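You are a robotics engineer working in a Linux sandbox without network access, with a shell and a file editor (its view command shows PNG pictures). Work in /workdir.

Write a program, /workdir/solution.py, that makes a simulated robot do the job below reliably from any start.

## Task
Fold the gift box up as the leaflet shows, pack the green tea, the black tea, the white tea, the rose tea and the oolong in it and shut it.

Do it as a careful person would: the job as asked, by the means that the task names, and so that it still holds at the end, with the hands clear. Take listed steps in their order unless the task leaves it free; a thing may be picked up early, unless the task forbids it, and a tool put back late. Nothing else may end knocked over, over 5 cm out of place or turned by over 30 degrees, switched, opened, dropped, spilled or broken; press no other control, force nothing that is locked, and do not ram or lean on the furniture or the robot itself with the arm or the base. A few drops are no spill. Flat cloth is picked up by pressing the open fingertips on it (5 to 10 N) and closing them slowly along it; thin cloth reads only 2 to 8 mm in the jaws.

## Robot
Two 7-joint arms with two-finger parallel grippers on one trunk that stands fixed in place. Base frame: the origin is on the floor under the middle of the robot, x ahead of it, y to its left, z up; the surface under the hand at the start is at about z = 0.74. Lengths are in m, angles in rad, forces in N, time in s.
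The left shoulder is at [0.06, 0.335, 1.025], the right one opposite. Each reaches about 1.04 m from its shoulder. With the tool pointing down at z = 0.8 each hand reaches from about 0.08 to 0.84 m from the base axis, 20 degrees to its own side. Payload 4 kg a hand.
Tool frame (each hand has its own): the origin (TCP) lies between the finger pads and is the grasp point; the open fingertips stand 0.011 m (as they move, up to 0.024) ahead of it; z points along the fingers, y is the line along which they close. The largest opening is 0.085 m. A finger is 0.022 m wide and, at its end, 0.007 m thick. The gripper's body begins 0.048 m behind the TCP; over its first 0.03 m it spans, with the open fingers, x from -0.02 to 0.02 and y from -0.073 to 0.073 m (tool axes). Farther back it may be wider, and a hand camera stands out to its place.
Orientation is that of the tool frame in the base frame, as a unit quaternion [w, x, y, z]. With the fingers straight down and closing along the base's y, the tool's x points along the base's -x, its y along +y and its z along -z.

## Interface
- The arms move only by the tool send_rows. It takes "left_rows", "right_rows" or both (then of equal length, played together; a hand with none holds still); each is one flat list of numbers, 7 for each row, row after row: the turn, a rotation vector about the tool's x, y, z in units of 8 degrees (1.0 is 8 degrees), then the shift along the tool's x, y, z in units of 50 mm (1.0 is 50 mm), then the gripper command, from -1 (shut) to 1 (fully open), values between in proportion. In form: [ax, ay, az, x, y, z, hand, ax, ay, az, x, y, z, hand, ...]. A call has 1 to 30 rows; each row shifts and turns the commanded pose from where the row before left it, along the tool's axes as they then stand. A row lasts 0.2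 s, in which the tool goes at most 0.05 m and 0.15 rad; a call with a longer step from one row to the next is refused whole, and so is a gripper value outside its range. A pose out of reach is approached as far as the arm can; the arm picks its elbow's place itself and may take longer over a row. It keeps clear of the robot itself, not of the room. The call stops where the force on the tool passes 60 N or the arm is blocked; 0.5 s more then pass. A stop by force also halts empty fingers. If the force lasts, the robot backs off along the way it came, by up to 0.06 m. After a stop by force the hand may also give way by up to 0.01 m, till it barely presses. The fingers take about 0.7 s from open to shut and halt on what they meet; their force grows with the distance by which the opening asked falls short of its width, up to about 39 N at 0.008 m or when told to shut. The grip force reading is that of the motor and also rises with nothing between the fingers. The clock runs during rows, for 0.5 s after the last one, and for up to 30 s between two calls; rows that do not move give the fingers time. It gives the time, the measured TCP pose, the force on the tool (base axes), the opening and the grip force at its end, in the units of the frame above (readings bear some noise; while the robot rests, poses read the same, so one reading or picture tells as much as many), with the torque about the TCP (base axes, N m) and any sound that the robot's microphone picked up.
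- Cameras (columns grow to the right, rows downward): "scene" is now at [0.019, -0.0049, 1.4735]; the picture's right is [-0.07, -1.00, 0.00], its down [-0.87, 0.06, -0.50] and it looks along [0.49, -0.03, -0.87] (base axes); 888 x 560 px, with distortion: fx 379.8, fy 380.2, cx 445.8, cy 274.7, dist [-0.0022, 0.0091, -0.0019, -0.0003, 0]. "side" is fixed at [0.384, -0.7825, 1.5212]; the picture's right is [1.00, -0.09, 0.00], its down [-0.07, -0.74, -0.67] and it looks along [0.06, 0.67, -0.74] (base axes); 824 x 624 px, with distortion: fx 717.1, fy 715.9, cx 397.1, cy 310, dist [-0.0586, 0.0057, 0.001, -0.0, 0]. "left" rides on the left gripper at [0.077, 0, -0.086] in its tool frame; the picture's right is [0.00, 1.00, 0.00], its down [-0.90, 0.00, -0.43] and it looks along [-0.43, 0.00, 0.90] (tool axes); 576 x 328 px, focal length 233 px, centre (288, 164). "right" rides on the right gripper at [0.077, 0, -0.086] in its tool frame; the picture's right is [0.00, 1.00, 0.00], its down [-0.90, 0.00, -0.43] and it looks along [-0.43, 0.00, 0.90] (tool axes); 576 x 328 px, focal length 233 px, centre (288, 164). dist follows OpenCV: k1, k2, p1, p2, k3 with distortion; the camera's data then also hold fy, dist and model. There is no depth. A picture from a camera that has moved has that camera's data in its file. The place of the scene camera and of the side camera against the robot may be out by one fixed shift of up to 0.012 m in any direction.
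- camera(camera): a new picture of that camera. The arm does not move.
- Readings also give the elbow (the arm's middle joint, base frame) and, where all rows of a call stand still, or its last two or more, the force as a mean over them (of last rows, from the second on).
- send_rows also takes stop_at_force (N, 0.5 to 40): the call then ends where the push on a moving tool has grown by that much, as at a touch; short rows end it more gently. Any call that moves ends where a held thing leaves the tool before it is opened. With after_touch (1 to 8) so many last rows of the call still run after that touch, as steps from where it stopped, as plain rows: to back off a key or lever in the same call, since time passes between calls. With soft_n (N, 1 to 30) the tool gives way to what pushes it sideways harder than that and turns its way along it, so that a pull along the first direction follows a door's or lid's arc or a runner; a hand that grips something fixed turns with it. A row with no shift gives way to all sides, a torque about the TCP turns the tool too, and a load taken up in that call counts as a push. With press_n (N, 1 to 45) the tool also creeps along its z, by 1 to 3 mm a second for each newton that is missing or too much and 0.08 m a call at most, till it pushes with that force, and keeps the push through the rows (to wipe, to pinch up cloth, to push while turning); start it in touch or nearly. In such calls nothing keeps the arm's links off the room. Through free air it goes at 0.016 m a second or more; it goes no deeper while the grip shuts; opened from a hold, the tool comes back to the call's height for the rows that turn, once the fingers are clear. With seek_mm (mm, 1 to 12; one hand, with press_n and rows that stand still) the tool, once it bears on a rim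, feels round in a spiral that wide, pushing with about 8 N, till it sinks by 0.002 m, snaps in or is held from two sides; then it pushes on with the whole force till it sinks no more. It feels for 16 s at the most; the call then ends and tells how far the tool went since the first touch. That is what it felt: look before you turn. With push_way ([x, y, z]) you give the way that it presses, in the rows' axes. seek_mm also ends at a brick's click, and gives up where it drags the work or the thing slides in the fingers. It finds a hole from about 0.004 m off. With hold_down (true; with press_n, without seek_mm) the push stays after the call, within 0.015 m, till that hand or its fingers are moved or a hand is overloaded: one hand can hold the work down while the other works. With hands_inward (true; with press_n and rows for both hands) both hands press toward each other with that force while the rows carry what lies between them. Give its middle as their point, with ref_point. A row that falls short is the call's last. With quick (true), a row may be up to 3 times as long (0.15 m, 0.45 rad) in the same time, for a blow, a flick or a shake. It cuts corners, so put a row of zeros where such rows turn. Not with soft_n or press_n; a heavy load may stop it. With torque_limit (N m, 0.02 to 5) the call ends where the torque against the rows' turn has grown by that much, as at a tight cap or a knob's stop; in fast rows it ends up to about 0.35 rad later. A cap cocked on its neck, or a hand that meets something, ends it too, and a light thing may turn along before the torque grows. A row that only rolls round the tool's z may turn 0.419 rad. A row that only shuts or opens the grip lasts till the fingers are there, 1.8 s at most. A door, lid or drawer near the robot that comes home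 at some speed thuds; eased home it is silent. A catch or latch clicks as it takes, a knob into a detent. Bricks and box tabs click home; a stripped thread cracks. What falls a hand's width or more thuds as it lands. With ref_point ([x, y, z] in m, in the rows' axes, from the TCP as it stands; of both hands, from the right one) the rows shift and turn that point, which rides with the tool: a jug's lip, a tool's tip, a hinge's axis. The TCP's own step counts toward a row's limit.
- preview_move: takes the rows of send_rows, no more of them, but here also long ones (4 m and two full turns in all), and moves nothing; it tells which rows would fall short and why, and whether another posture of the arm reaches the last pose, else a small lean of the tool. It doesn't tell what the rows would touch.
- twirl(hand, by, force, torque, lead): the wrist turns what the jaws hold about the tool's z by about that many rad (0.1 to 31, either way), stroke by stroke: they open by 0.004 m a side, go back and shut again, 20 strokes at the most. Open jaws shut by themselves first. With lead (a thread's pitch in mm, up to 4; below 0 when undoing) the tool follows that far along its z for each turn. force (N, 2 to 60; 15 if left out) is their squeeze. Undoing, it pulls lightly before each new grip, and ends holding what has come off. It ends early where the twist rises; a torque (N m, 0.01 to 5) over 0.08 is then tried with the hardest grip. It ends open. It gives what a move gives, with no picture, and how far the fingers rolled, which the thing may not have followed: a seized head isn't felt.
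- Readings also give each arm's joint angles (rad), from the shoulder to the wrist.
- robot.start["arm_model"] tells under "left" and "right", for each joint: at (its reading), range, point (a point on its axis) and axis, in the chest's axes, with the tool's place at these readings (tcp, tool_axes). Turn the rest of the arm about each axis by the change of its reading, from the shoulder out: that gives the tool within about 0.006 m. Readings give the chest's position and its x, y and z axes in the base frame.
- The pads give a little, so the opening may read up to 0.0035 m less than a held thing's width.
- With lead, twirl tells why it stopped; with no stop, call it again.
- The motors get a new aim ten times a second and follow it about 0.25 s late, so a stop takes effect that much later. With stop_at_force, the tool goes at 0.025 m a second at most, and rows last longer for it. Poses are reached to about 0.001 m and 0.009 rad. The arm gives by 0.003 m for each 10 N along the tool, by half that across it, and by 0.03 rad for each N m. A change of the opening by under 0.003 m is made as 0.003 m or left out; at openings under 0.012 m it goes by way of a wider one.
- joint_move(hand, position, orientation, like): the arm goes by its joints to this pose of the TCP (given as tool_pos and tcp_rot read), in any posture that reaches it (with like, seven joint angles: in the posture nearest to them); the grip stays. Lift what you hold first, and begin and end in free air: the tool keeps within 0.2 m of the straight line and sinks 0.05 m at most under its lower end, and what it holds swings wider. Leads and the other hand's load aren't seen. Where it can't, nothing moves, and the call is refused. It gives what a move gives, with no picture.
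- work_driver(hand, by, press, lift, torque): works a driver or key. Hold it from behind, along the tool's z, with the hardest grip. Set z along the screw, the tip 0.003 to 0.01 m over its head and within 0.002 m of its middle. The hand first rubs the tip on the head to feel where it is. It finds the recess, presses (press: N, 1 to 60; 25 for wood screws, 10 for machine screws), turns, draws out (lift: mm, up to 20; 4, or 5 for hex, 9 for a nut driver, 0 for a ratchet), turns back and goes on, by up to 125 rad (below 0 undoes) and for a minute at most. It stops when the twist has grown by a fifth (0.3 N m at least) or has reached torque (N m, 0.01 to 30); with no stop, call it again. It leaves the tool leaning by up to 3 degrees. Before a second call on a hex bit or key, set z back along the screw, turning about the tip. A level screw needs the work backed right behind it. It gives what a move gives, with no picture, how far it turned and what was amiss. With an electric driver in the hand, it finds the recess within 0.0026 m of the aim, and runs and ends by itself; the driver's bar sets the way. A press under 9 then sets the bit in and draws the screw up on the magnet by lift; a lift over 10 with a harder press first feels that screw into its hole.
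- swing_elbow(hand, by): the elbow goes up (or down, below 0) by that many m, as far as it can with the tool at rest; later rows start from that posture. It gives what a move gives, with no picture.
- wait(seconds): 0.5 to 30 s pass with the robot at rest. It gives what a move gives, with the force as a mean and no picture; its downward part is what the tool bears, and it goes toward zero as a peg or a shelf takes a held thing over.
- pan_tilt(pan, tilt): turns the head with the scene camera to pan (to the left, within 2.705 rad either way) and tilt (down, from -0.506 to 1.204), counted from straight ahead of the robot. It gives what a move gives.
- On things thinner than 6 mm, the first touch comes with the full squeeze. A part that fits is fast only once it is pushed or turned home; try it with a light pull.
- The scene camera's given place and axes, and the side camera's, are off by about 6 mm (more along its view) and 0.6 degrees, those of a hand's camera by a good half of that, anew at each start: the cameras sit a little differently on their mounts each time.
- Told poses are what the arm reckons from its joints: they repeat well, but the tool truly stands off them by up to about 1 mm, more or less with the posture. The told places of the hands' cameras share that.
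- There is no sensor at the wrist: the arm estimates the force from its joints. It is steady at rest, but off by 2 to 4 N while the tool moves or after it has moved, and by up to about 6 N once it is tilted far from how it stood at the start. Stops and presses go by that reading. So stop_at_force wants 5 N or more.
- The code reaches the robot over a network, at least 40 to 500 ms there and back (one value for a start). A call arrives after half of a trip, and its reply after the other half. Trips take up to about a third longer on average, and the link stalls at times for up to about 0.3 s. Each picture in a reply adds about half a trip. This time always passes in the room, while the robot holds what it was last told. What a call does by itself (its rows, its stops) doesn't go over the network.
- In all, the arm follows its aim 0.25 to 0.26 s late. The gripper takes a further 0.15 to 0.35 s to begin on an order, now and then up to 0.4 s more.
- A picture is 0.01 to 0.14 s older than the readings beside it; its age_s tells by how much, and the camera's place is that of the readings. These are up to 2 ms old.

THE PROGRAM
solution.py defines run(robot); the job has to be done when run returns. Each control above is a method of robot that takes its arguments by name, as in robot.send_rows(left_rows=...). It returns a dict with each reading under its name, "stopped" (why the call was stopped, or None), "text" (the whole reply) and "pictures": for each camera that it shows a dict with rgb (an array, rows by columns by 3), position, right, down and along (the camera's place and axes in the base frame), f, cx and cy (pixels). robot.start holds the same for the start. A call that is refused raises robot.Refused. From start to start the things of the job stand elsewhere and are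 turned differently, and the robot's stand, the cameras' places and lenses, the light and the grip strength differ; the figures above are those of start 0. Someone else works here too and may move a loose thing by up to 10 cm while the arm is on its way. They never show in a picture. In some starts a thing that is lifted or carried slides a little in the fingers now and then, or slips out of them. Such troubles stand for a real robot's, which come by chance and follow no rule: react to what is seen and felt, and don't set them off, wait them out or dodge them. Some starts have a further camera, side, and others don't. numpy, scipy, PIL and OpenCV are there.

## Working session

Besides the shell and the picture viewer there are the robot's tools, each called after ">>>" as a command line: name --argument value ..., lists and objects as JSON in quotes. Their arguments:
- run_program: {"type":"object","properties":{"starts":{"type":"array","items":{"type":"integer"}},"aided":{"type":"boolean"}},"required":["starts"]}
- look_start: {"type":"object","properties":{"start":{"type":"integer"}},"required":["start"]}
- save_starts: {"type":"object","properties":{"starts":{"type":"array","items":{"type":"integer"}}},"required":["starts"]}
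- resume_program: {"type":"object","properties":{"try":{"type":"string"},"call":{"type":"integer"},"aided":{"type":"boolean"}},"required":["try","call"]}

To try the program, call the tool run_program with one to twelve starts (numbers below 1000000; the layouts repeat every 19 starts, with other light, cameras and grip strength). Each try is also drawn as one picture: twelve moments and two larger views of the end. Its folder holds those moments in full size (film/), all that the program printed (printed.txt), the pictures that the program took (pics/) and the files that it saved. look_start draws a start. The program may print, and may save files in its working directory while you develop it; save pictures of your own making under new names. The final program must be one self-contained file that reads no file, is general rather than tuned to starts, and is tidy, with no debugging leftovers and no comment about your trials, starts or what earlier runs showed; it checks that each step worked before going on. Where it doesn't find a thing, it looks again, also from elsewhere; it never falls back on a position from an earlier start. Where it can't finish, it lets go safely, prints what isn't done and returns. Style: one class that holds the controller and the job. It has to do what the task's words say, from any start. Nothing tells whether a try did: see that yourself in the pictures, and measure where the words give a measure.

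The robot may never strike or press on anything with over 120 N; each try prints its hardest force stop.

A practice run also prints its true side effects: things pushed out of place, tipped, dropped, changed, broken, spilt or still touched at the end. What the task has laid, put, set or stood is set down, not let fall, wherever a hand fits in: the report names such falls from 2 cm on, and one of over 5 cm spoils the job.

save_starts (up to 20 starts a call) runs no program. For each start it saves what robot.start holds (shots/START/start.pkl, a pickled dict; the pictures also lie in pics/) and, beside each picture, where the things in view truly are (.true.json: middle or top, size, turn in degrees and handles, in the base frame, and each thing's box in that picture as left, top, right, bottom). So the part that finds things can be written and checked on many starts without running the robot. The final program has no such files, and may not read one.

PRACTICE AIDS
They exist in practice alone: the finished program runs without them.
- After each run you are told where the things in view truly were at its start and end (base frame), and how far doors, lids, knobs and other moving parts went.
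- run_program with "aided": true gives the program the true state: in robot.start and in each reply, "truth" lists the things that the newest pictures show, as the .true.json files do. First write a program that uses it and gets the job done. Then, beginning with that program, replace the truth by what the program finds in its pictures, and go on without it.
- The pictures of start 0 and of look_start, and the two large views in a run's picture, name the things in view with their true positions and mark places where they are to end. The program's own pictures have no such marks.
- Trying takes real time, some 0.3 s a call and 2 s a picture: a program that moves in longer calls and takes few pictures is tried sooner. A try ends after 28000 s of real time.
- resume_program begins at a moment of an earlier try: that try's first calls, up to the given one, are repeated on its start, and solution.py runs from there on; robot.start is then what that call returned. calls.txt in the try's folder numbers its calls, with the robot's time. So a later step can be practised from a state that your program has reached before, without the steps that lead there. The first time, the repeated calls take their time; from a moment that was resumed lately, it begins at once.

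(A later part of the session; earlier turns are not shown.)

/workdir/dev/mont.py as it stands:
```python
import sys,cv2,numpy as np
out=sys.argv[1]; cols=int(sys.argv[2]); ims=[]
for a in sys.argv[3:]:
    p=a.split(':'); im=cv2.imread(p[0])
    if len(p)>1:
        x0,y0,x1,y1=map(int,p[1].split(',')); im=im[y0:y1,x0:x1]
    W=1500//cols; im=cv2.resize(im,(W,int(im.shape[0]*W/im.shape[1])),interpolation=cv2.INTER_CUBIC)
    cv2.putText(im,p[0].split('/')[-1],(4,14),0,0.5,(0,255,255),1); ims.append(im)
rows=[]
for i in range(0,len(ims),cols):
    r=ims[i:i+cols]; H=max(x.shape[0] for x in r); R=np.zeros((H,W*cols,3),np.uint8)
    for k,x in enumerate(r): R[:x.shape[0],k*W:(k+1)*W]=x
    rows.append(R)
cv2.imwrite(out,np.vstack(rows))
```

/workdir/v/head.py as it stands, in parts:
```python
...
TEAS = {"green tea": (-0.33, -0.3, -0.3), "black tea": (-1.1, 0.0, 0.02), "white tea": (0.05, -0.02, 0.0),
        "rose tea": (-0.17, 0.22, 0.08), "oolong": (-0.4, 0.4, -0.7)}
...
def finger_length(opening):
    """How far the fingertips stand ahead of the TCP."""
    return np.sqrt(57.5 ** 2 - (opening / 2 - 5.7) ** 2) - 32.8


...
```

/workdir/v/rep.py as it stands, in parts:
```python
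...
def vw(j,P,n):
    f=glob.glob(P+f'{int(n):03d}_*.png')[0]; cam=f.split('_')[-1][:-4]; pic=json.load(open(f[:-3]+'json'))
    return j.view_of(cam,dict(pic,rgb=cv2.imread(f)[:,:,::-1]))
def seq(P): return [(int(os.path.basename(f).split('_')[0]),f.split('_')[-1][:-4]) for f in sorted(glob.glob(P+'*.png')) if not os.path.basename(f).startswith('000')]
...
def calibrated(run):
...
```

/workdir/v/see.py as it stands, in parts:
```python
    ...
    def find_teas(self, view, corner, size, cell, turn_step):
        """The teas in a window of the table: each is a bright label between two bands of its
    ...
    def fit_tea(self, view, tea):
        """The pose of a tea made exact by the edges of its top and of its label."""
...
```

```bash
cd /workdir && cat v/look.py
```

```text
    # ------------------------------------------------------------------ looking

    def spread(self, place, panels=(), mounts=0):
        """How far each unknown may be off: the box's place, the panels just folded, the mounts."""
        angles = [10 if name in panels else 1.5 if abs(angle) > 5 else 0.3 for name, angle in self.angle.items()]
        return np.concatenate([(place, place, place / 3), angles, mounts * MOUNT_PLAY])

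    def view_from_above(self, hand, x, y, camera):
        """Picture of the table round a point, taken by a hand from as near over it as it gets."""
        place, rot = np.array([x, y, TABLE + 215]) + 30 * yawed(camera)[:, 0], hand_down(camera)
        while np.linalg.norm(place - WRIST * rot[:, 2] - SHOULDER[hand]) > REACH[1]:
            place[:2] += (SHOULDER[hand] - place)[:2] / 100
        self.approach({hand: (place, rot, OPEN, 1), OTHER[hand]: self.parked(OTHER[hand])})
        return self.take(hand)

    def fit_mounts(self, views):
        state = self.scan_pose([view for view in views if view.index], self.state(), 30)
        state, share = self.refine(views, state, self.spread(20, mounts=1), (16, 10, 6, 3, 2, 2))
        if share > 0.6:
            self.adopt(state)
        return share > 0.6

    def calibrate(self):
        """Look at the flat blank from several sides, to tell its place from how the cameras sit."""
        for _ in range(3):
            middle = placed(self.pose, (BLANK_MIDDLE, 0, 0))[:2]
            views = [self.view_from_above(hand, *middle, 180 + SIGN[hand] * aside)
                     for hand in HANDS for aside in (10, 110)]
            self.park()
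            if self.fit_mounts(views + [self.take(camera) for camera in CAMERAS]):
                return
            self.search_blank()
        raise RuntimeError("the blank does not look as it should")

    def search_blank(self):
        for pan in (0, 0.5, -0.5):
            self.robot.pan_tilt(pan=pan, tilt=HEAD_TILT)
            state = self.find_blank(self.take("scene"))
            if pan:
                self.robot.pan_tilt(pan=0, tilt=HEAD_TILT)
            if state is not None:
                return self.adopt(state)
        raise RuntimeError("the blank is not in view")

    def survey(self):
        for hand in filter(self.is_twisted, HANDS):
            self.park_by_joints(hand)
        self.park()
        self.search_blank()
        self.calibrate()
        view = self.take("scene")
        self.table_edge = self.find_table_edge(view)
        self.teas = self.teas_on_table(view)

    def teas_on_table(self, view):
        return self.find_teas(view, (self.table_edge - 30, -540), (530, 1080), 3, 15)

    def scan_pose(self, views, state, reach, count=21):
        for index, span in enumerate((reach, reach, reach / 3)):
            state = self.scan(views, state, UNKNOWNS[index], state[index] + np.linspace(-span, span, count))
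        return state

    def fit_box(self, views, expected):
        """Fit the box to pictures, given the angles that the panels just folded should have; it is
        sought in ever wider bounds till the pictures bear it out."""
        before, after = self.state(), self.state()
        after[[UNKNOWNS.index(name) for name in expected]] = list(expected.values())
        fits = []
        for reach in (0, 30, 150):
            for state in (after, before) if expected else (before,):
                for scale in (1, 1 / 3):
                    if reach:
                        state = self.scan_pose(views, state, reach * scale)
                    for name in expected:
                        state = self.scan(views, state, name, np.arange(-48, 135, 6))
                state, share = self.refine(views, state, self.spread(5, expected))
                fits.append((self.overlap(views, state), share, state))
            _, share, state = max(fits, key=lambda fit: fit[0])
            if share > 0.75:
                break
        self.adopt(state)
        return share

    def look(self, expected):
        """Park the hands and see how the box and the teas stand; hidden teas keep their places."""
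        self.park()
        views = [self.take(camera) for camera in CAMERAS]
        self.fit_box(views, expected)
        for name, tea in self.teas_on_table(views[0]).items():
            if name not in self.dropped or tea.score > SURE:
                self.teas[name] = self.fit_tea(views[0], tea) if self.is_inside(tea) else tea

    def begin(self, goals):
        """Bring the hands to where their work begins, and see that the box is still in its place."""
        self.approach(goals)
        if self.doubted is not None and np.linalg.norm(self.pose - self.doubted) < 4:
            self.doubted = None     # a second look has borne this place out
            return
        views, state = [self.take(hand) for hand in goals], self.state()
        if (self.refine(views, state, self.spread(2))[1] < 0.25
                or self.overlap(views, self.scan_pose(views, state, 72, 19)) > 1.01 * self.overlap(views, state)):
            self.doubted = self.pose
            raise LookupError("the box seems to have moved")

    def sight_tea(self, hand, name, frame):
        """The frame of a grip, put right by what the hand sees just over the tea."""
        view, lie, teas = self.take(hand), self.teas[name].lie, []
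        if lie == "face up":
            teas = [tea for tea in self.find_teas(view, np.subtract(frame[:2], 75), (150, 150), 2, 10).values()
                    if dist(tea[:2], frame[:2]) < 15]
        if name in self.dropped:
            teas.append(self.find_tumbled(view, name, frame[:2], 28))
        tea = max(teas, key=lambda tea: tea.score, default=None)
        if tea is None or tea.score < FAINT:
            self.empty.append(self.teas.pop(name)[:2])
            raise LookupError(f"the {name} is no longer there")
        if tea.lie != lie:
            self.teas[name] = tea
            raise LookupError(f"the {name} lies {tea.lie}")
        tea = self.fit_tea(view, tea)
        return tea.x, tea.y, frame[2] + wrapped(tea.yaw - frame[2], 90)

    def search_tea(self, name):
        """Look for a hidden or dropped tea with both hands in turn: over the box, then beside it."""
        found = []
        for spots in ((self.pose[:2],) * 2, ((400, 250), (400, -300)), ((600, 200), (600, -250))):
            for hand, (x, y) in zip(HANDS, spots):
                view = self.view_from_above(hand, x, y, 180 + 90 * SIGN[hand])
                found += [self.teas_on_table(self.take("scene")).get(name),
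                          self.find_teas(view, (x - 200, y - 200), (400, 400), 2, 15).get(name),
                          name in self.dropped and self.find_tumbled(view, name, self.dropped[name], 130)]
            found = [tea for tea in found if tea and tea.score > FAINT
                     and all(dist(tea[:2], other[:2]) > 25 for other in self.teas.values())]
            if any(tea.score > SURE for tea in found):
                break
        if not found:
            raise RuntimeError(f"the {name} is nowhere to be seen")
        self.teas[name] = max(found, key=lambda tea: tea.score)
        self.park()
```

```bash
cd /workdir && cat v/tea.py; cat v/t27.py; cat v/rep.py
```

```text
    # ------------------------------------------------------------------ teas

    def in_box_frame(self, tea, pose=None):
        """(u, v) of a tea's pose, seen from the box or from another pose."""
        return seen_from(self.pose if pose is None else pose, (*tea[:2], TABLE))[:2]

    def in_the_way(self, tea, path, margin=0):
        """Whether a tea lies where the blank and the hands beside it pass on a path."""
        places = [self.in_box_frame(tea, pose) for pose in path]
        return any(-220 - margin < u < 360 + margin and abs(v) < 195 + margin for u, v in places)

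    def is_packed(self, name):
        """Whether a tea lies flat in a slot, clear of where the lid's wings come down."""
        if name not in self.teas:
            return False
        tea = self.teas[name]
        return ((np.abs(self.in_box_frame(tea) - SLOTS) < (9, 6)).all(1).any()
                and abs(wrapped(tea.yaw - self.pose[2], 90)) < 20 and tea.lie != "on edge"
                and np.abs(seen_from(self.pose, placed(tea, TEA_RIM))[:, 1]).max() < 83)

    def reaches(self, hand, waypoint):
        wrist = waypoint[0] - WRIST * waypoint[1][:, 2]
        return REACH[0] < np.linalg.norm(wrist - SHOULDER[hand]) < REACH[1]

    def on_tea(self, frame, tilt, lift, opening, rows=1):
        """Waypoint with the jaws round a tea that is lifted so far off the table; the frame's yaw
        is the azimuth of the hand's camera."""
        place, rot, _, _ = self.at((0, 0, 7 + lift), hand_down(0, tilt), TEA_WIDTH, frame=frame)
        return place, rot, opening, rows

    def choose_grip(self, hand, name):
        """(frame, tilt, opening) of the grip on a tea that leaves the hand the most room."""
        x, y, yaw, lie, _ = self.teas[name]
        high = LIES[lie][0] - TEA_HEIGHT
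        things = [self.rim_points(self.state())[0]]
        things += [placed(tea, TEA_RIM) for other, tea in self.teas.items() if other != name]
        things = np.vstack(things)
        grips = []
        for quarter in range(-1, 3):
            azimuth = 180 + 90 * SIGN[hand] * (1 + quarter) + wrapped(yaw, 90)
            if SIGN[hand] * (azimuth - 180) < -10 or (lie == "on edge" and abs(wrapped(azimuth - yaw, 180)) > 45):
                continue
            for tilt in (0, 12, -12, 22, -22):
                frame = (x, y, azimuth)
                if not all(self.reaches(hand, self.on_tea(frame, tilt, high + lift, 0)) for lift in (0, 70)):
                    continue
                place, rot, _, _ = self.on_tea(frame, tilt, high, 0)
                side, gap, ahead = ((things - place) @ rot).T
                height = finger_length(TEA_WIDTH) - ahead
                for opening in (64, 54):
                    room = np.max([
                        side - np.interp(height, (38, 45, 100, 105), (11, 14, 20, 99)),
                        -side - np.interp(height, (38, 45, 100, 105), (11, 14, 20, 56)),
                        abs(gap) - np.interp(height, (0, 35, 42), (opening / 2 + 8, opening / 2 + 13, 75)),
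                        -4 * height], axis=0).min()
                    score = min(room, 10) - abs(quarter) - abs(tilt) / 8 - (64 - opening) / 4
                    grips.append((score, frame, tilt, opening))
        if not grips:
            raise RuntimeError(f"the {name} is out of reach")
        return max(grips, key=lambda grip: grip[0])[1:]

    def holds_tea(self, hand):
        return self.opening(hand) < TEA_WIDTH + 4 and self.reply[hand + "_grip_force"] > 8

    def move_tea(self, hand, name, route):
        """Pick a tea up and set it down flat; route gives its (frame, lift) on the way and at the
        end from the frame in which it is gripped."""
        frame, tilt, opening = self.choose_grip(hand, name)
        lie, grip, tip = self.teas[name].lie, TEA_WIDTH - 4, 0

        def jaws(frame, lift, opening, rows=1, lean=0):
            return self.on_tea(frame, tilt + lean, LIES[lie][0] - TEA_HEIGHT + lift, opening, rows)

        self.approach({hand: jaws(frame, 120, opening)})
        for lift in (65, 19):
            self.go(hand, jaws(frame, lift, opening, 2), step=25)
            frame = self.sight_tea(hand, name, frame)
        if lie == "on edge":    # grip it clear of the side that it has tumbled over, and tip it at the end
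            u, v = self.in_box_frame(frame)
            frame = (*placed(self.pose, (u, v + 5 * np.sign(v * (abs(v) - 91.5)), 0))[:2], frame[2])
            tip = 35 if tilt < 0 else -35
        floor = 2 * HALF * self.is_inside(frame)
        for way in ([jaws(frame, 19, opening), jaws(frame, floor, opening, 2)], [jaws(frame, floor, grip, 5)]):
            self.go(hand, *way)
            if self.measured(hand)[0][2] > self.aim[hand][0][2] + 5:
                raise RuntimeError(f"a finger has landed on something beside the {name}")
        if not self.holds_tea(hand):
            self.empty.append(self.teas.pop(name)[:2])
            raise RuntimeError(f"the jaws have missed the {name}")
        *way, (goal, floor) = route(frame)
        self.carrying = True
        del self.teas[name]
        try:
            self.go(hand, *(jaws(spot, lift, grip) for spot, lift in way), step=30)
            self.go(hand, jaws(goal, floor + 6, grip, 1, tip), jaws(goal, floor - 0.3, grip, 2, tip), step=15)
        finally:
            self.dropped[name] = self.measured(hand)[0][:2]
            self.carrying = False
        self.go(hand, jaws(goal, floor, 51, 4, tip), jaws(goal, 70, 51, 1, tip), step=25)
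        if lie == "face up":
            del self.dropped[name]

    def slide_tea(self, hand, name, goal):
        """Set the fingertips lightly on a tea in the box and slide it; unlike a grip, this needs no
        room beside it."""
        def tips(place, z, rows=1):
            frame = (*place[:2], goal[2])
            return self.at((0, 0, 2 * HALF + TEA_HEIGHT + z), hand_down(0), 20, rows, frame=frame)

        tea = self.teas[name]
        self.approach({hand: tips(tea, 110)})
        self.go(hand, tips(tea, 75, 2))
        start = self.sight_tea(hand, name, tea)
        del self.teas[name]
        self.dropped[name] = goal[:2]
        self.go(hand, tips(start, 6), tips(start, -2, 2), step=25)
        self.go(hand, tips(goal, -2, 3), step=8)
        self.go(hand, tips(goal, 60), step=25)
        if tea.lie == "face up":
            del self.dropped[name]

    def is_inside(self, tea):
        u, v = self.in_box_frame(tea)
        return abs(u) < 80 and abs(v) < 90

    def set_aside(self, name, path):
        """Carry a tea to the nearest free place that is out of the way."""
        tea = self.teas[name]
        others = [other[:2] for key, other in self.teas.items() if key != name]
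        spots = [np.array([x, y], float) for x in range(int(self.table_edge) + 70, 660, 15)
                 for y in range(-450, 451, 15)]
        hand = "left" if self.in_box_frame(tea)[1] > 0 else "right"
        spots = [spot for spot in spots if not self.in_the_way(spot, path, 20)
                 and self.in_box_frame(spot, path[-1])[1] * SIGN[hand] > 0
                 and dist(spot, SHOULDER[hand][:2]) > 310 and all(dist(spot, other) > 85 for other in others)]
        if not spots:
            raise RuntimeError(f"there is no free place for the {name}")
        spot = min(spots, key=lambda spot: dist(spot, tea[:2]))

        def route(frame):
            goal = (*spot, frame[2])
            lift = 51 if self.is_inside(frame) else 24
            return [(frame, lift), (goal, lift), (goal, 0)]

        self.move_tea(hand, name, route)
        if tea.lie != "on edge":
            self.teas[name] = tea._replace(x=spot[0], y=spot[1])

    def pack_tea(self, name, attempt):
        """Carry a tea round to the box's side, low over its wall and down into a free slot; one that
        lies in the box already is slid there if the way is clear."""
        if name not in self.teas:
            self.search_tea(name)
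            if self.is_packed(name):
                return
        tea = self.teas[name]
        if tea.lie == "on edge":
            return self.set_aside(name, [self.pose])
        here = self.in_box_frame(tea)
        hand = "left" if here[1] > 0 else "right"
        others = [self.in_box_frame(other) for key, other in self.teas.items() if key != name]
        free = [slot for slot in SLOTS if all(np.abs(other - slot).max() > 46 for other in others)]
        if not free:
            raise RuntimeError(f"there is no free place in the box for the {name}")

        def spot(u, v):
            return (*placed(self.pose, (u, v, 0))[:2], self.pose[2] + 180 + 90 * SIGN[hand])

        slot = min(free, key=partial(dist, here))
        if (self.is_inside(tea) and dist(here, slot) > 5 and attempt < 5
                and all(np.abs(np.linspace(here, slot) - other).max(1).min() > 39 for other in others)):
            return self.slide_tea(hand, name, spot(*slot))
        # The middle is filled first, so that no tea is carried over another.
        slot = max(free, key=lambda slot: (slot[1] == 0, slot[1] * SIGN[hand]))

        def route(frame):
            if self.is_inside(frame):
                way = [(frame, 26), (spot(*slot), 26)]
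            else:
                lift = 24 if abs(here[1]) > 150 else 51
                way = [(frame, lift), ((*spot(slot[0], 180 * SIGN[hand])[:2], frame[2]), lift),
                       (spot(slot[0], 180 * SIGN[hand]), lift), (spot(slot[0], 140 * SIGN[hand]), 51),
                       (spot(*slot), 51)]
            return way + [(spot(*slot), 2 * HALF)]

        self.move_tea(hand, name, route)

    # ------------------------------------------------------------------ placing the blank

    def slide_path(self):
        """Poses that lead the blank to its place without its reaching farther back than it has to."""
        corners = [(u, v, 0) for _, outline in PANELS.values() for u, v in outline]
        path = np.linspace(self.pose, self.place, 9)
        back = np.array([placed(pose, corners)[:, 0].max() for pose in path])
        path[:, 0] -= np.maximum(0, back - max(back[0], back[-1]))
        return path

    def slide_blank(self, path):
        """Hold the flat blank lightly by its edges between a pad of each hand, and slide it along
        the path as far as they reach."""
        def pad(hand, grip, pose, gap, z, rows=1):
            side = SIGN[hand]
            return self.at((grip[0], side * (grip[1] + gap), z), hand_down(0, 14, 90 * side), 30, rows,
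                           (0, -15 * side, 0), pose)

        def reach(grip):
            within = [all(self.reaches(hand, pad(hand, grip, pose, 9, z)) for hand in HANDS for z in (0, 50))
                      for pose in path]
            return (within + [False]).index(False)

        def both(stages, step):
            self.move({hand: [pad(hand, grip, *stage) for stage in stages] for hand in HANDS}, step)

        grip = max(EDGE_GRIPS, key=reach) if max(self.angle.values()) < 8 else WING_GRIP
        path = path[:reach(grip)]
        if len(path) < 2:
            raise RuntimeError("the blank is out of reach")
        self.begin({hand: pad(hand, grip, path[0], 9, 50) for hand in HANDS})
        both([(path[0], 9, 5), (path[0], 9, -1.5, 2), (path[0], -4, -1.5, 3)], 25)
        self.pose = path[-1].copy()
        both([(pose, -4, -1.5) for pose in path[1:]], 15)
        both([(path[-1], 8, -1.5, 3), (path[-1], 8, 50)], 25)

from rep import *
ims=[]
for run,cases in (('112_start64',((359,(432,233)),(361,(432,233)),(375,(426,237)))),('112_start66',((371,(446,241)),(373,(446,241)),(388,(442,242))))):
    j,P,c,ok=calibrated(run); j.pose=np.array([420,-54,0.])
    for n,fr in cases:
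        v=vw(j,P,n); c=np.subtract(fr,75)
        ts=j.find_teas(v,c,(150,150),2,10)
        t=max([t for t in ts.values() if dist(t[:2],fr)<15],key=lambda t:t.score)
        f=j.fit_tea(v,t)
        print(n,fr,{k:(int(t.x),int(t.y),int(t.yaw),round(float(t.score),2)) for k,t in ts.items()},np.array(f[:3]))
        im=j.top_view(v,c,(150,150),1/3,17).astype(np.uint8).copy()
        for x,col in ((t,(0,255,255)),(f,(255,0,0))):
            for du,dv in ((22,22),(9,19)):
                pts=placed(x,[(du,dv,0),(du,-dv,0),(-du,-dv,0),(-du,dv,0)])[:,:2]
                cv2.polylines(im,[np.int32((pts-c)[:,::-1]*3)],True,col,1)
        ims.append(im)
sheet(ims,3)
"""replay of the calibration of a clean run from its pictures"""
from off import *
import os
def vw(j,P,n):
    f=glob.glob(P+f'{int(n):03d}_*.png')[0]; cam=f.split('_')[-1][:-4]; pic=json.load(open(f[:-3]+'json'))
    return j.view_of(cam,dict(pic,rgb=cv2.imread(f)[:,:,::-1]))
def seq(P): return [(int(os.path.basename(f).split('_')[0]),f.split('_')[-1][:-4]) for f in sorted(glob.glob(P+'*.png')) if not os.path.basename(f).startswith('000')]
def cals(P):
    s=seq(P); pat=['left','left','right','right','scene','left','right']
    return [[n for n,_ in s[i:i+7]] for i in range(len(s)-6) if [c for _,c in s[i:i+7]]==pat]
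def calibrated(run):
    P=f'/workdir/runs/{run}/pics/'; j=job(); c=cals(P); s=seq(P)
    j.adopt(j.find_blank(vw(j,P,s[0][0])))
    ok=j.fit_mounts([vw(j,P,n) for n in c[0]])
    v=vw(j,P,c[0][-1]+1); j.table_edge=j.find_table_edge(v); j.teas=j.teas_on_table(v); j.first=dict(j.teas)
    j.pose=np.array([np.clip(j.table_edge+162,412,460),-55,0.])
    ok2=j.fit_mounts([vw(j,P,n) for n in c[-1]])
    return j,P,c,(ok,ok2)
```

```bash
cd /workdir && for s in 65 66 67; do echo == $s; cat runs/112_start$s/printed.txt; ls runs/112_start$s; done; cat v/off.py; cat v/job.py
```

```text
== 65
pack the white tea: the white tea is no longer there
pack the oolong: stopped in row 6 (right hand): the held thing left the tool; the commanded pose is now the measured one
The box is folded, packed and shut.
calls.txt
film
film.png
pics
printed.txt
solution.py
== 66
slide the blank into place: the black tea is no longer there
pack the black tea: a finger has landed on something beside the black tea
The box is folded, packed and shut.
calls.txt
film
film.png
pics
printed.txt
solution.py
== 67
pack the green tea: the green tea is no longer there
The box is folded, packed and shut.
calls.txt
film
film.png
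pics
printed.txt
solution.py
"""offline harness: builds the class from the parts"""
import pickle,json,time,glob,sys
exec("".join(open('/workdir/v/'+f).read() for f in ('head.py','motion.py','see.py','look.py','fold.py','tea.py','job.py')))
np.set_printoptions(precision=1,suppress=True,linewidth=200)
class R0: start=pickle.load(open('/workdir/shots/0/start.pkl','rb')); Refused=KeyError
def job(): j=GiftBoxJob(R0); j.pose=np.zeros(3); return j
def things(t): return {x['name']:x for x in (t['things'] if isinstance(t,dict) else t)}
def tpose(t,k=0): return np.array([1000*t['centre'][0],1000*t['centre'][1],t['yaw']+k])

SHORT = {"front wall": "A", "wall top": "B", "inner wall": "C", "back wall": "D", "lid": "E", "flap": "F"}
def short(n): return SHORT.get(n) or "".join(w[0] for w in n.split())
def hinge_name(n): return n[9:].replace("lid wing", "wing").replace("lid flap", "flap")
def load(run):
    d=pickle.load(open(f'/workdir/runs/{run}/data.pkl','rb')); f=sorted(x for x in glob.glob(f'/workdir/runs/{run}/pics/*.png') if not x.split('/')[-1].startswith('000'))
    f=f[-len(d):] if len(f)>len(d) else f
    for v,x in zip(d,f): assert v['cam'] in x.split('/')[-1],(v['cam'],x); v['file']=x
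    return d
def view(j,v): return j.view_of(v['cam'],dict(v['pic'],rgb=cv2.imread(v['file'])[:,:,::-1]))
def overlay(j,v,state=None,z=1):
    state=j.state() if state is None else state
    im=cv2.resize(v.rgb.astype(np.uint8),None,fx=2,fy=2,interpolation=cv2.INTER_CUBIC); L=j.draw(v,state,j.panel_frames(state)); m=((L>0)&(L<255)).astype(np.uint8)
    e=cv2.morphologyEx(L,cv2.MORPH_GRADIENT,np.ones((2,2)))>0; im2=im.copy(); im2[e]=(0,255,255)
    ys,xs=np.nonzero(L); a,b,c,d=max(ys.min()-15,0),ys.max()+15,max(xs.min()-15,0),xs.max()+15
    return im[a:b,c:d],im2[a:b,c:d]
def sheet(ims,cols,out='/tmp/m.png'):
    H=max(i.shape[0] for i in ims); W=max(i.shape[1] for i in ims); R=-(-len(ims)//cols); S=np.zeros((R*H,cols*W,3),np.uint8)
    for k,i in enumerate(ims): S[k//cols*H:k//cols*H+i.shape[0],k%cols*W:k%cols*W+i.shape[1]]=i
    cv2.imwrite(out,S[:,:,::-1])
    # ------------------------------------------------------------------ the job

    def ear_is_in(self, name):
        return self.angle[name] > 84

    def is_in_place(self):
        return (np.abs(self.pose - self.place + (4, 0, 0)) < (12, 9, 5)).all()

    def is_shut(self):
        return self.angle["back wall"] + self.angle["lid"] > 176

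    def clear_way(self, path):
        """Set aside the teas that are in the way of the folding; tells whether there were any."""
        if self.angle["back wall"] > 30:
            return False
        for name in self.dropped.keys() - self.teas.keys():
            self.search_tea(name)
        names = [name for name, tea in self.teas.items() if self.in_the_way(tea, path)]
        for name in sorted(names, key=lambda name: -abs(self.in_box_frame(self.teas[name])[1])):
            self.set_aside(name, path)
            self.park()
        return bool(names)

    def put_in_place(self, attempt):
        path = self.slide_path()
        if self.clear_way(path):
            return
        if self.angle["front wall"] > 80:
            self.drag_tray()
        else:
            self.slide_blank(path)

    def step(self, what, done, act, expected, tries=3):
        """Repeat an action till a look shows its result, with the box in its place and no tea in
        the way; expected holds the angles that the action should give."""
        attempt = 0
        for _ in range(tries + 7):
            if done() or attempt == tries:
                break
            folded = {}
            try:
                if not self.is_in_place():
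                    self.put_in_place(attempt)
                elif not self.clear_way([self.pose]):
                    folded = expected
                    act(attempt)
            except LookupError as trouble:
                print(f"{what}: {trouble}")
                folded = {}
            except (RuntimeError, self.robot.Refused) as trouble:
                print(f"{what}: {trouble}")
                self.back_off()
            attempt += folded is expected
            self.look(folded)
        if not done():
            raise RuntimeError(f"could not {what}")

    def lay_out(self):
        """Find the things, and slide the blank to where both hands reach all its panels."""
        self.survey()
        self.place[0] = np.clip(self.table_edge + 162, 412, 460)
        self.step("slide the blank into place", self.is_in_place, self.put_in_place, {})
        self.calibrate()

    def fold_tray(self):
        angle = self.angle
        for hand in ("right", "left"):
            self.step(f"fold the {hand} side up", lambda: angle[hand + " side"] > 72,
                      lambda attempt: self.fold_side(hand, attempt),
                      {hand + " side": 88, hand + " front ear": -20, hand + " back ear": -20})
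        for hand in HANDS:
            ears = (hand + " front ear", hand + " back ear")
            self.step(f"fold the {hand} ears in", lambda: all(map(self.ear_is_in, ears)),
                      lambda attempt: self.fold_ears(hand, attempt), dict.fromkeys((hand + " side", *ears), 90))
        front = ("front wall", "wall top", "inner wall")
        self.step("bend the inner wall", lambda: angle["wall top"] + angle["inner wall"] > 45, self.crease_front,
                  dict(zip(front, (0, 25, 35))))
        self.step("roll the inner wall over", lambda: angle["front wall"] > 80, self.roll_front,
                  dict.fromkeys(front, 90))
        angle.update({"wall top": 90, "inner wall": 90})
        self.step("lock the front wall", lambda: self.locked, self.lock_front, {})

    def fold_lid(self):
        angle = self.angle
        for hand in ("right", "left"):
            self.step(f"fold the {hand} wing in", lambda: angle[hand + " wing"] > 80,
                      lambda attempt: self.fold_wing(hand, attempt), {hand + " wing": 87})
        self.place[0] = FLAP_X
        self.step("fold the flap in", lambda: angle["flap"] > 48, self.fold_flap, {"flap": 60}, 4)
        self.step("raise the back wall", lambda: angle["back wall"] > 30, self.raise_back,
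                  {"back wall": 41, "lid": 6, "flap": 60})
        self.place[0] = PACK_X
        self.step("press the front wall home", lambda: self.locked, self.press_front, {})

    def pack(self):
        """Pack the teas in their order; after each, those before it are checked in case one has shifted."""
        names = list(TEAS)
        for count, latest in enumerate(names):
            for name in (latest, *names[:count]):
                self.step(f"pack the {name}", partial(self.is_packed, name), partial(self.pack_tea, name), {}, 8)

    def shut(self):
        self.step("shut the lid", self.is_shut, self.shut_lid, {"back wall": 88, "lid": 92, "flap": 90})

    def run(self):
        stages = {"laying the blank out": self.lay_out, "folding the tray": self.fold_tray,
                  "folding the lid": self.fold_lid, "packing the teas": self.pack, "shutting the box": self.shut}
        for index, stage in enumerate(stages.values()):
            try:
                stage()
            except (RuntimeError, self.robot.Refused) as trouble:
                print(f"Stopped: {trouble}. Not done: {', '.join(list(stages)[index:])}.")
                self.back_off()
                return
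        print("The box is folded, packed and shut.")


def run(robot):
    GiftBoxJob(robot).run()
```

```bash
cd /workdir && cat v/head.py; cat v/t25.py
```

```text
"""Fold the gift box up from its flat blank, pack the five teas in it and shut it.

Lengths are in mm and angles in degrees.  The box frame has its origin on the table under the
middle of the box's floor, with u toward the lid, v to the left and z up.  A pose of the box or
of a tea is (x, y, yaw) in the base frame.
"""
import re
from collections import namedtuple
from contextlib import suppress
from functools import partial
from math import dist
from types import SimpleNamespace

import cv2
import numpy as np
from scipy.spatial.transform import Rotation, Slerp

HANDS = ("left", "right")
SIGN = {"left": 1, "right": -1}
OTHER = {"left": "right", "right": "left"}
SHOULDER = {hand: np.array([60.0, 335 * SIGN[hand], 1025]) for hand in HANDS}
WRIST = 305             # from the TCP back to the wrist
REACH = (260, 712)      # how near to its shoulder, and how far from it, a wrist can go
POSTURE = {"left": (-1.0, 0.9, -1.1, 1.9, -0.3, 0.9, 1.9),     # rad; joints of a parked arm, elbow out
           "right": (-1.3, 1.3, -1.5, 1.7, 0.3, 1.2, 1.4)}
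OPEN = 85               # widest opening of the jaws
TIP_RADIUS = 6          # the shut fingertips are round across the jaws
TABLE = 740.0
HALF = 1.4              # half the card's thickness; the creases lie at this height

HEAD_TILT = 1.05        # rad; shows the whole table
BOX_Y = -55.0           # the box is worked on to the right of the camera's pole
FLAP_X = 378.0          # from here the right hand reaches the far edge of the lid's flap
PACK_X = 420.0          # here both hands have room to pack the box and to shut it

# Colour of each tea's carton against its label: log brightness, log red/green, log blue/green.
TEAS = {"green tea": (-0.33, -0.3, -0.3), "black tea": (-1.1, 0.0, 0.02), "white tea": (0.05, -0.02, 0.0),
        "rose tea": (-0.17, 0.22, 0.08), "oolong": (-0.4, 0.4, -0.7)}
TINT_WEIGHT = np.float32((0.6, 1.5, 1))
TEA_WIDTH, TEA_HEIGHT = 44, 17
TEA_RIM = np.array([(u, v, TEA_HEIGHT) for u in range(-22, 23, 11) for v in range(-22, 23, 11)
                    if 22 in (abs(u), abs(v))], float)
# How a tea may lie: the height of its top, and half the sides of the rectangles that show on it.
LIES = {"face up": (TEA_HEIGHT, [(22, 22), (9, 19)]), "face down": (TEA_HEIGHT, [(22, 22)]),
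        "on edge": (TEA_WIDTH, [(8.5, 22)])}
Tea = namedtuple("Tea", "x y yaw lie score")
FAINT, SURE = 0.25, 0.75    # scores of a tea's match: the least that counts, and one that ends a search
SLOTS = ((33, 53), (33, -53), (-29, 53), (-29, -53), (3, 0))    # (u, v) of the teas in the box


def across(half):
    """Outline that is symmetric about the u axis, from its left half."""
    return half + [(u, -v) for u, v in half[::-1]]


# Panels of the blank: the panel each hangs on, and its convex outline (u, v) when flat.
# The edge from the last corner back to the first lies on its crease.
PANELS = {
    "floor": (None, across([(-81.5, 91.5), (81.5, 91.5)])),
    "front wall": ("floor", across([(-81.5, 92), (-124.5, 92)])),
    "wall top": ("front wall", across([(-124.5, 88.7), (-131.2, 88.7)])),
    "inner wall": ("wall top", across([(-131.2, 88.7), (-172.1, 85.9)])),
    "back wall": ("floor", across([(81.5, 91), (124.5, 91)])),
    "lid": ("back wall", across([(124.5, 86.6), (278, 86.6)])),
    "flap": ("lid", across([(278, 82.5), (313.3, 70.3)])),
}
for _hand in HANDS:
    for _name, _parent, _outline in (
            ("side", "floor", [(-78.3, 91.5), (-78.3, 134.5), (78.3, 134.5), (78.3, 91.5)]),
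            ("front ear", _hand + " side",
             [(-78.3, 94), (-133.7, 94), (-133.7, 122.6), (-113.6, 132.6), (-78.3, 132.6)]),
            ("back ear", _hand + " side",
             [(78.3, 94), (129.2, 94), (129.2, 122.6), (109.2, 132.6), (78.3, 132.6)]),
            ("wing", "lid", [(131, 86.6), (134.4, 96.6), (141.2, 104.7), (153.1, 113.3),
                             (170, 122), (258.3, 122), (272.2, 86.6)])):
        PANELS[f"{_hand} {_name}"] = (_parent, [(u, v * SIGN[_hand]) for u, v in _outline])
LID = list(PANELS).index("lid")
LID_PRINT = np.array([(201 + 70 * np.cos(a), 70 * np.sin(a), 0) for a in np.arange(16) * np.pi / 8])
BLANK_MIDDLE = 64       # u of the flat blank's centre of area
WING_GRIP = (215, 122)  # (u, v) on the blank's edge; the wings stay flat the longest
EDGE_GRIPS = ((64, 134.5), (0, 134.5), (-60, 134.5), (-152, 87.3), WING_GRIP)

# What the pictures are fitted with: the box's pose, the angle at each panel's crease, and the turn
# and shift by which each camera sits off its told place.
CAMERAS = ("scene", "left", "right")
UNKNOWNS = ["x", "y", "yaw", *PANELS, *(f"{camera} {k}" for camera in CAMERAS for k in range(6))]
POSE, ANGLES, MOUNTS = slice(0, 3), slice(3, 3 + len(PANELS)), slice(3 + len(PANELS), None)
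MOUNT_PLAY = np.array([0.6] * 3 + [8, 8, 12] + ([0.35] * 3 + [3.5] * 3) * 2)
CUT = 255               # label of what is not red in a drawing of the box: cut edges and print


def cos_sin(angle):
    return np.cos(np.radians(angle)), np.sin(np.radians(angle))


def turn(axis, angle):
    """Rotation matrix about a unit axis."""
    return Rotation.from_rotvec(np.radians(angle) * np.asarray(axis, float)).as_matrix()


def yawed(angle):
    c, s = cos_sin(angle)
    return np.array([[c, -s, 0], [s, c, 0], [0, 0, 1]])


def wrapped(angle, period=360):
    return (angle + period / 2) % period - period / 2


def hand_down(camera=180, tilt=0, toward=0):
    """Orientation of a hand that points down, with its camera at one azimuth and its top tilted
    toward another."""
    return turn(yawed(toward)[:, 1], tilt) @ yawed(camera) @ np.diag([1, -1, -1])


def finger_length(opening):
    """How far the fingertips stand ahead of the TCP."""
    return np.sqrt(57.5 ** 2 - (opening / 2 - 5.7) ** 2) - 32.8


def on_panel(angle, radius, off=HALF):
    """(out, up) from a crease on the table to a point of a panel raised by that angle; off is
    counted from the middle of the card toward its outer face."""
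    c, s = cos_sin(angle)
    return radius * c + off * s, HALF + radius * s - off * c


def placed(pose, points):
    """Base-frame place of points given in the frame of a pose."""
    return np.asarray(points, float) @ yawed(pose[2]).T + [pose[0], pose[1], TABLE]


def seen_from(pose, points):
    """Base-frame points in the frame of a pose."""
    return (np.asarray(points, float) - [pose[0], pose[1], TABLE]) @ yawed(pose[2])


class GiftBoxJob:
    """Controller for both arms and the cameras, and the job itself."""

    def __init__(self, robot):
        self.robot = robot
        self.reply = robot.start
        self.aim = {hand: (*self.measured(hand), OPEN) for hand in HANDS}
        self.carrying = False
        self.pose = np.zeros(3)                     # of the box
        self.place = np.array([0, BOX_Y, 0])        # where the step in hand needs the box
        self.angle = dict.fromkeys(PANELS, 0.0)     # of each panel at its crease
        self.teas = {}                              # pose of each tea
        self.dropped = {}                           # where each tea that may have tumbled left the hand
        self.labels = [[] for _ in CAMERAS]         # colours of the teas' labels as each camera saw them
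        self.empty = []                             # places where a close look showed no tea
        self.table_edge = None
        self.doubted = None                         # pose of the box that a close look called in doubt
        self.clicks = 0
        self.locked = False                         # whether the front wall is known to be pressed home
        self.mounts = np.zeros((len(CAMERAS), 6))
        self.rim = self.trace_rim()

from off import *
import os
E=[]
for run in sorted(os.listdir('/workdir/runs')):
    if int(run[:3])<72 or not os.path.exists(f'/workdir/runs/{run}/data.pkl'): continue
    try: d=load(run)
    except Exception as e: continue
    j=job()
    for i,v in enumerate(d):
        if v['tag']!='look' or v['cam']!='scene' or i+2>=len(d) or 'after' not in d[i+2]: continue
        T=things(v['truth']); a=d[i+2]['after']
        if 'gift box' not in T: continue
        j.adopt(a['state']); j.table_edge=a['edge']; tp=tpose(T['gift box'],90)
        ins=[n for n in TEAS if n in T and j.is_inside(tpose(T[n])) and T[n]['centre'][2]<0.754]
        if not ins or j.angle['back wall']>60 or j.angle['back wall']<30: continue
        w=view(j,v); ts=j.teas_on_table(w)
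        for n in ins:
            t=tpose(T[n]); tr=np.array([*seen_from(tp,(*t[:2],TABLE))[:2],wrapped(t[2]-tp[2],90)])
            if n not in ts: print(run,v['n'],n,'missing'); continue
            f=j.fit_tea(w,ts[n])
            e=[np.array([*j.in_box_frame(x),x[2]-j.pose[2]])-tr for x in (ts[n],f)]
            for x in e: x[2]=wrapped(x[2],90)
            E.append((run,n,tr,*e))
R=np.array([e[3] for e in E]); F=np.array([e[4] for e in E])
print(len(E),len({e[0] for e in E}))
for X in (R,F): print('mean',X.mean(0),'p50',np.percentile(abs(X),50,0),'p90',np.percentile(abs(X),90,0),'p99',np.percentile(abs(X),99,0),'max',abs(X).max(0))
S=np.array(SLOTS); off=np.array([[*(e[2][:2]-S[np.linalg.norm(S-e[2][:2],axis=1).argmin()]),e[2][2]] for e in E])
print('true offsets mean',off.mean(0),'p50',np.percentile(abs(off),50,0),'p90',np.percentile(abs(off),90,0),'max',abs(off).max(0))
for e in E:
    if abs(e[4][:2]).max()>4 or abs(e[4][2])>7: print(e)
```

```bash
cd /workdir/v && cat > t28.py <<'E'
from rep import *
for run in ('112_start65','112_start66','112_start67'):
    P=f'/workdir/runs/{run}/pics/'
    print(run,' '.join(f'{n}{c[0]}' for n,c in seq(P)))
E
python3 t28.py; head -c 600 ../runs/112_start65/calls.txt; cat ../runs/112_start65/pics/$(ls ../runs/112_start65/pics | grep json | sed -n 10p)
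```

```text
112_start65 6s 8l 11l 13r 16r 18s 19l 20r 21s 25r 27r 40l 42l 54s 55l 56r 59l 60r 68s 69l 70r 73l 75l 78r 80r 83s 84l 85r 87l 88r 104s 105l 106r 108r 109l 124s 125l 126r 128r 129l 148s 149l 150r 152l 153r 173s 174l 175r 177l 178r 198s 199l 200r 202l 203r 240s 241l 242r 244l 245r 260s 261l 262r 264r 265l 280s 281l 282r 284r 290s 291l 292r 294l 295r 308s 309l 310r 312l 313r 323s 324l 325r 327r 332s 333l 334r 337l 339l 347s 348l 349r 352l 354l 362s 363l 364r 367l 369l 372s 373l 374r 377l 379l 387s 388l 389r 392r 394r 402s 403l 404r 407r 409r 417s 418l 419r 422r 424r 432s 433l 434r 437l 438r 458s 459l 460r
112_start66 4s 6l 9l 11r 14r 16s 17l 18r 19s 23l 25l 29s 30l 31r 35l 37l 49s 50l 51r 54l 55r 63s 64l 65r 68l 69r 77s 78l 79r 82l 83r 91s 92l 93r 95l 98l 100r 102r 105s 106l 107r 109l 110r 126s 127l 128r 130r 131l 145s 146l 147r 149r 150l 169s 170l 171r 173l 174r 193s 194l 195r 197l 198r 219s 220l 221r 223l 224r 262s 263l 264r 266l 267r 282s 283l 284r 286r 287l 302s 303l 304r 306r 312s 313l 314r 316l 317r 328s 329l 330r 332l 333r 342s 343l 344r 346r 351s 352l 353r 356l 358l 366s 367l 368r 371l 373l 381s 382l 383r 386l 388l 396s 397l 398r 401l 403l 411s 412l 413r 416r 418r 426s 427l 428r 431r 433r 441s 442l 443r 446l 447r 467s 468l 469r
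112_start67 3s 5l 8l 10r 13r 15s 16l 17r 18s 22l 24l 37r 39r 50s 51l 52r 55l 56r 63s 64l 65r 67l 70l 72r 75r 77s 78l 79r 81l 82r 99s 100l 101r 104r 105l 119s 120l 121r 123r 124l 143s 144l 145r 147l 148r 167s 168l 169r 171l 172r 193s 194l 195r 197l 198r 240s 241l 242r 244l 245r 260s 261l 262r 264r 265l 280s 281l 282r 284r 290s 291l 292r 294l 295r 308s 309l 310r 312l 313r 323s 324l 325r 327r 332s 333l 334r 337l 339l 342s 343l 344r 347l 349l 357s 358l 359r 362l 364l 372s 373l 374r 377l 379l 387s 388l 389r 392r 394r 402s 403l 404r 407r 409r 417s 418l 419r 422l 423r 443s 444l 445r
1 9.7 s joint_move
2 13.6 s send_rows
3 14.8 s pan_tilt
4 15.0 s camera
5 18.4 s send_rows
6 18.6 s camera
7 22.6 s send_rows
8 22.9 s camera
9 26.5 s send_rows
10 26.7 s camera
11 30.7 s send_rows
12 30.9 s camera
13 34.3 s send_rows
14 34.5 s camera
15 34.9 s camera
16 35.2 s camera
17 36.2 s camera
18 41.1 s send_rows
19 42.4 s send_rows
20 42.6 s camera
21 44.2 s send_rows
22 44.4 s camera
23 46.2 s send_rows
24 48.3 s send_rows
25 49.9 s send_rows
26 51.4 s send_rows
27 53.9 s send_rows
28 54.9 s send_rows
29 58.0 s send_rows
30 61.3 s send_rows
31 62.5 s send_rows
32 62.8 s camera
33 64.{"position": [0.0192, 0.0, 1.4736], "right": [0.0, -1.0, 0.0], "down": [-0.8681, 0.0, -0.4964], "along": [0.4964, 0.0, -0.8681], "f": 356.5, "cx": 445.8, "cy": 274.7, "fy": 356.9, "dist": [-0.0022, 0.0091, -0.0019, -0.0003, 0], "model": "radial", "age_s": 0.05}
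```

```bash
cd /workdir/runs && python3 ../dev/mont.py /tmp/m.png 3 112_start65/pics/367_left.png 112_start65/pics/369_left.png 112_start65/pics/377_left.png 112_start66/pics/023_left.png 112_start66/pics/025_left.png 112_start66/pics/035_left.png 112_start67/pics/337_left.png 112_start67/pics/339_left.png 112_start67/pics/347_left.png
```

```text
(no output)
```

View /tmp/m.png

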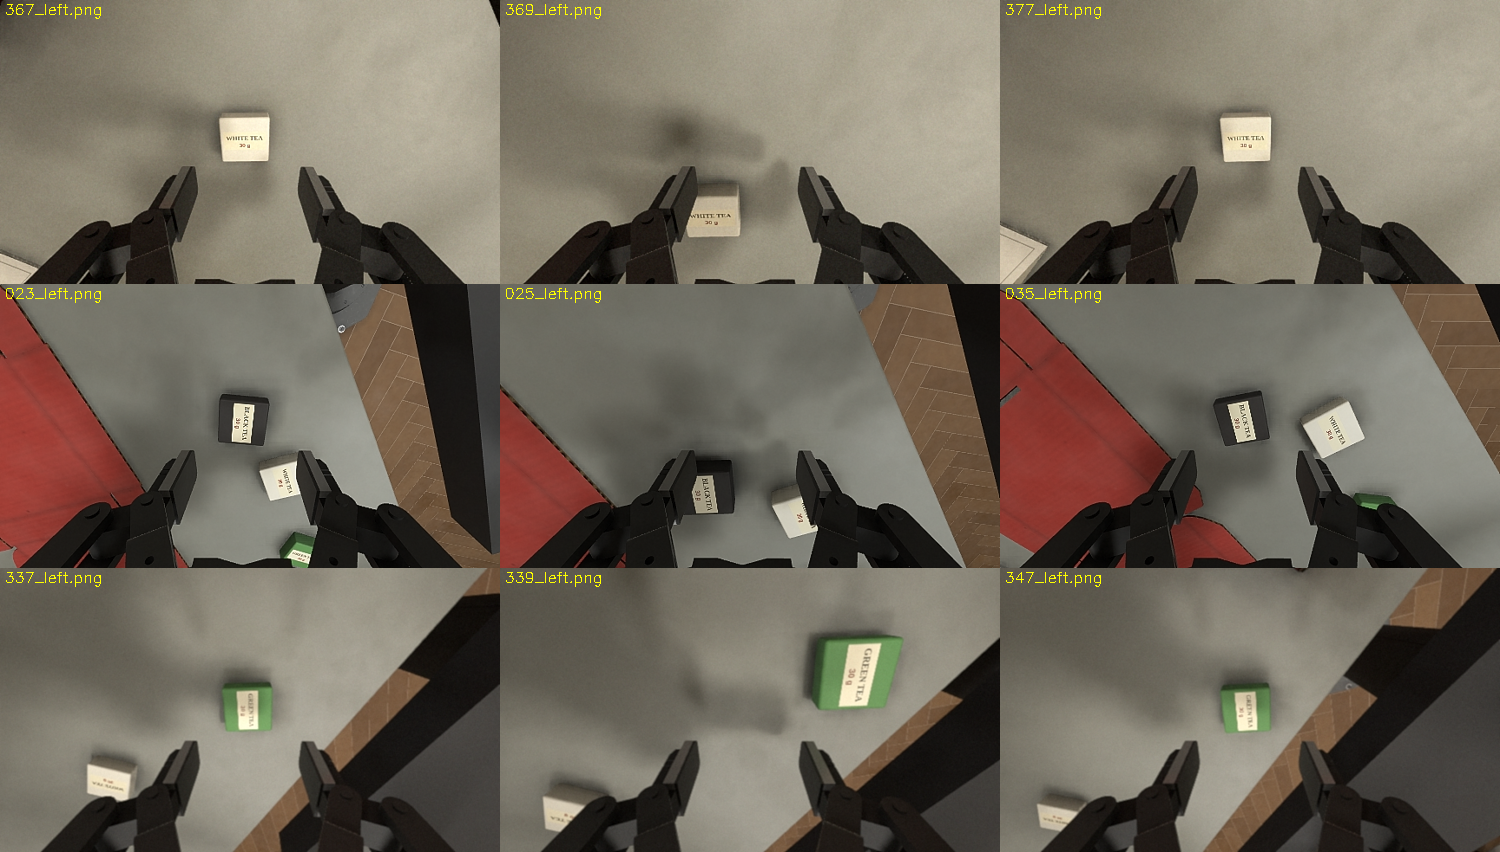

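```bash
cd /workdir/v && ls ../runs | awk -F_ '$1>=85' | tr '\n' ' ' && cat > t29.py <<'E'
from rep import *
import multiprocessing as mp
ALL=dict(TEAS)
def own(j,v,name,fr):
    global TEAS
    g=j.find_teas.__globals__; g['TEAS']={name:ALL[name]}
    try: return j.find_teas(v,np.subtract(fr,75),(150,150),2,10).get(name)
    finally: g['TEAS']=ALL
def anyk(j,v,fr):
    ts=[(k,t) for k,t in j.find_teas(v,np.subtract(fr,75),(150,150),2,10).items() if dist(t[:2],fr)<15]
    return max(ts,key=lambda x:x[1].score,default=(None,None))
def tcp(v):
    # tool axes from the camera's
    A=np.array([[0,1,0],[-0.9019,0,-0.4319],[-0.4319,0,0.9019]]); R=v.axes.T@A
    return v.origin-R@np.array([77,0,-86.]),R
def one(run):
    cv2.setNumThreads(1)
    try: j,P,c,ok=calibrated(run)
    except Exception as e: return []
    s=seq(P); out=[]; j.pose=np.array([2000,-54,0.])
    for (a,ca),(b,cb) in zip(s,s[1:]):
        if ca==cb!='scene' and b==a+2:
            va,vb=vw(j,P,a),vw(j,P,b); (pa,Ra),(pb,Rb)=tcp(va),tcp(vb)
            if not (35<pa[2]-pb[2]<55 and pb[2]<830): continue
            fa=(pa+Ra[:,2]*finger_length(44))[:2]; fb=(pb+Rb[:,2]*finger_length(44))[:2]
            ka,ta=anyk(j,va,fa); kb,tb=anyk(j,vb,fb)
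            if ka is None: out.append((run,a,None)); continue
            oa,ob=own(j,va,ka,fa),own(j,vb,ka,fb)
            f=lambda v,t: t and np.array([*j.fit_tea(v,t)[:3],t.score])
            out.append((run,a,ka,kb,fa,fb,f(va,ta),f(vb,tb),f(va,oa),f(vb,ob)))
    return out
if __name__=='__main__':
    runs=[r for r in sorted(os.listdir('/workdir/runs')) if int(r[:3])>=76 and os.path.isdir(f'/workdir/runs/{r}/pics') and not os.path.exists(f'/workdir/runs/{r}/data.pkl')]
    with mp.Pool(os.cpu_count()) as p: R=sum(p.map(one,runs,1),[])
    pickle.dump(R,open('/tmp/sight.pkl','wb')); print(len(runs),len(R))
E
nproc; time python3 t29.py
```

```text
085_start20 085_start22 085_start34 085_start35 085_start37 085_start49 086_start33 087_start24 087_start25 087_start26 087_start27 087_start28 087_start31 089_start15 089_start26 091_start32 091_start36 091_start38 091_start39 091_start40 091_start41 092_start40 093_start40 094_start2 095_start2 096_start2 097_start10 097_start36 097_start4 097_start40 098_start42 098_start43 098_start44 098_start45 098_start46 098_start47 099_start45 100_start45 101_start45 102_start48 102_start50 102_start51 102_start52 102_start53 102_start54 103_start50 104_start55 104_start56 104_start57 104_start58 104_start59 104_start60 104_start68 105_start60 106_start60 107_start60 108_start60 109_start60 110_start58 111_start60 112_start61 112_start62 112_start63 112_start64 112_start65 112_start66 112_start67 113_start66 114_start66 115_start64 2
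66 352
real	5m56.333s
user	11m28.276s
sys	0m1.552s
```

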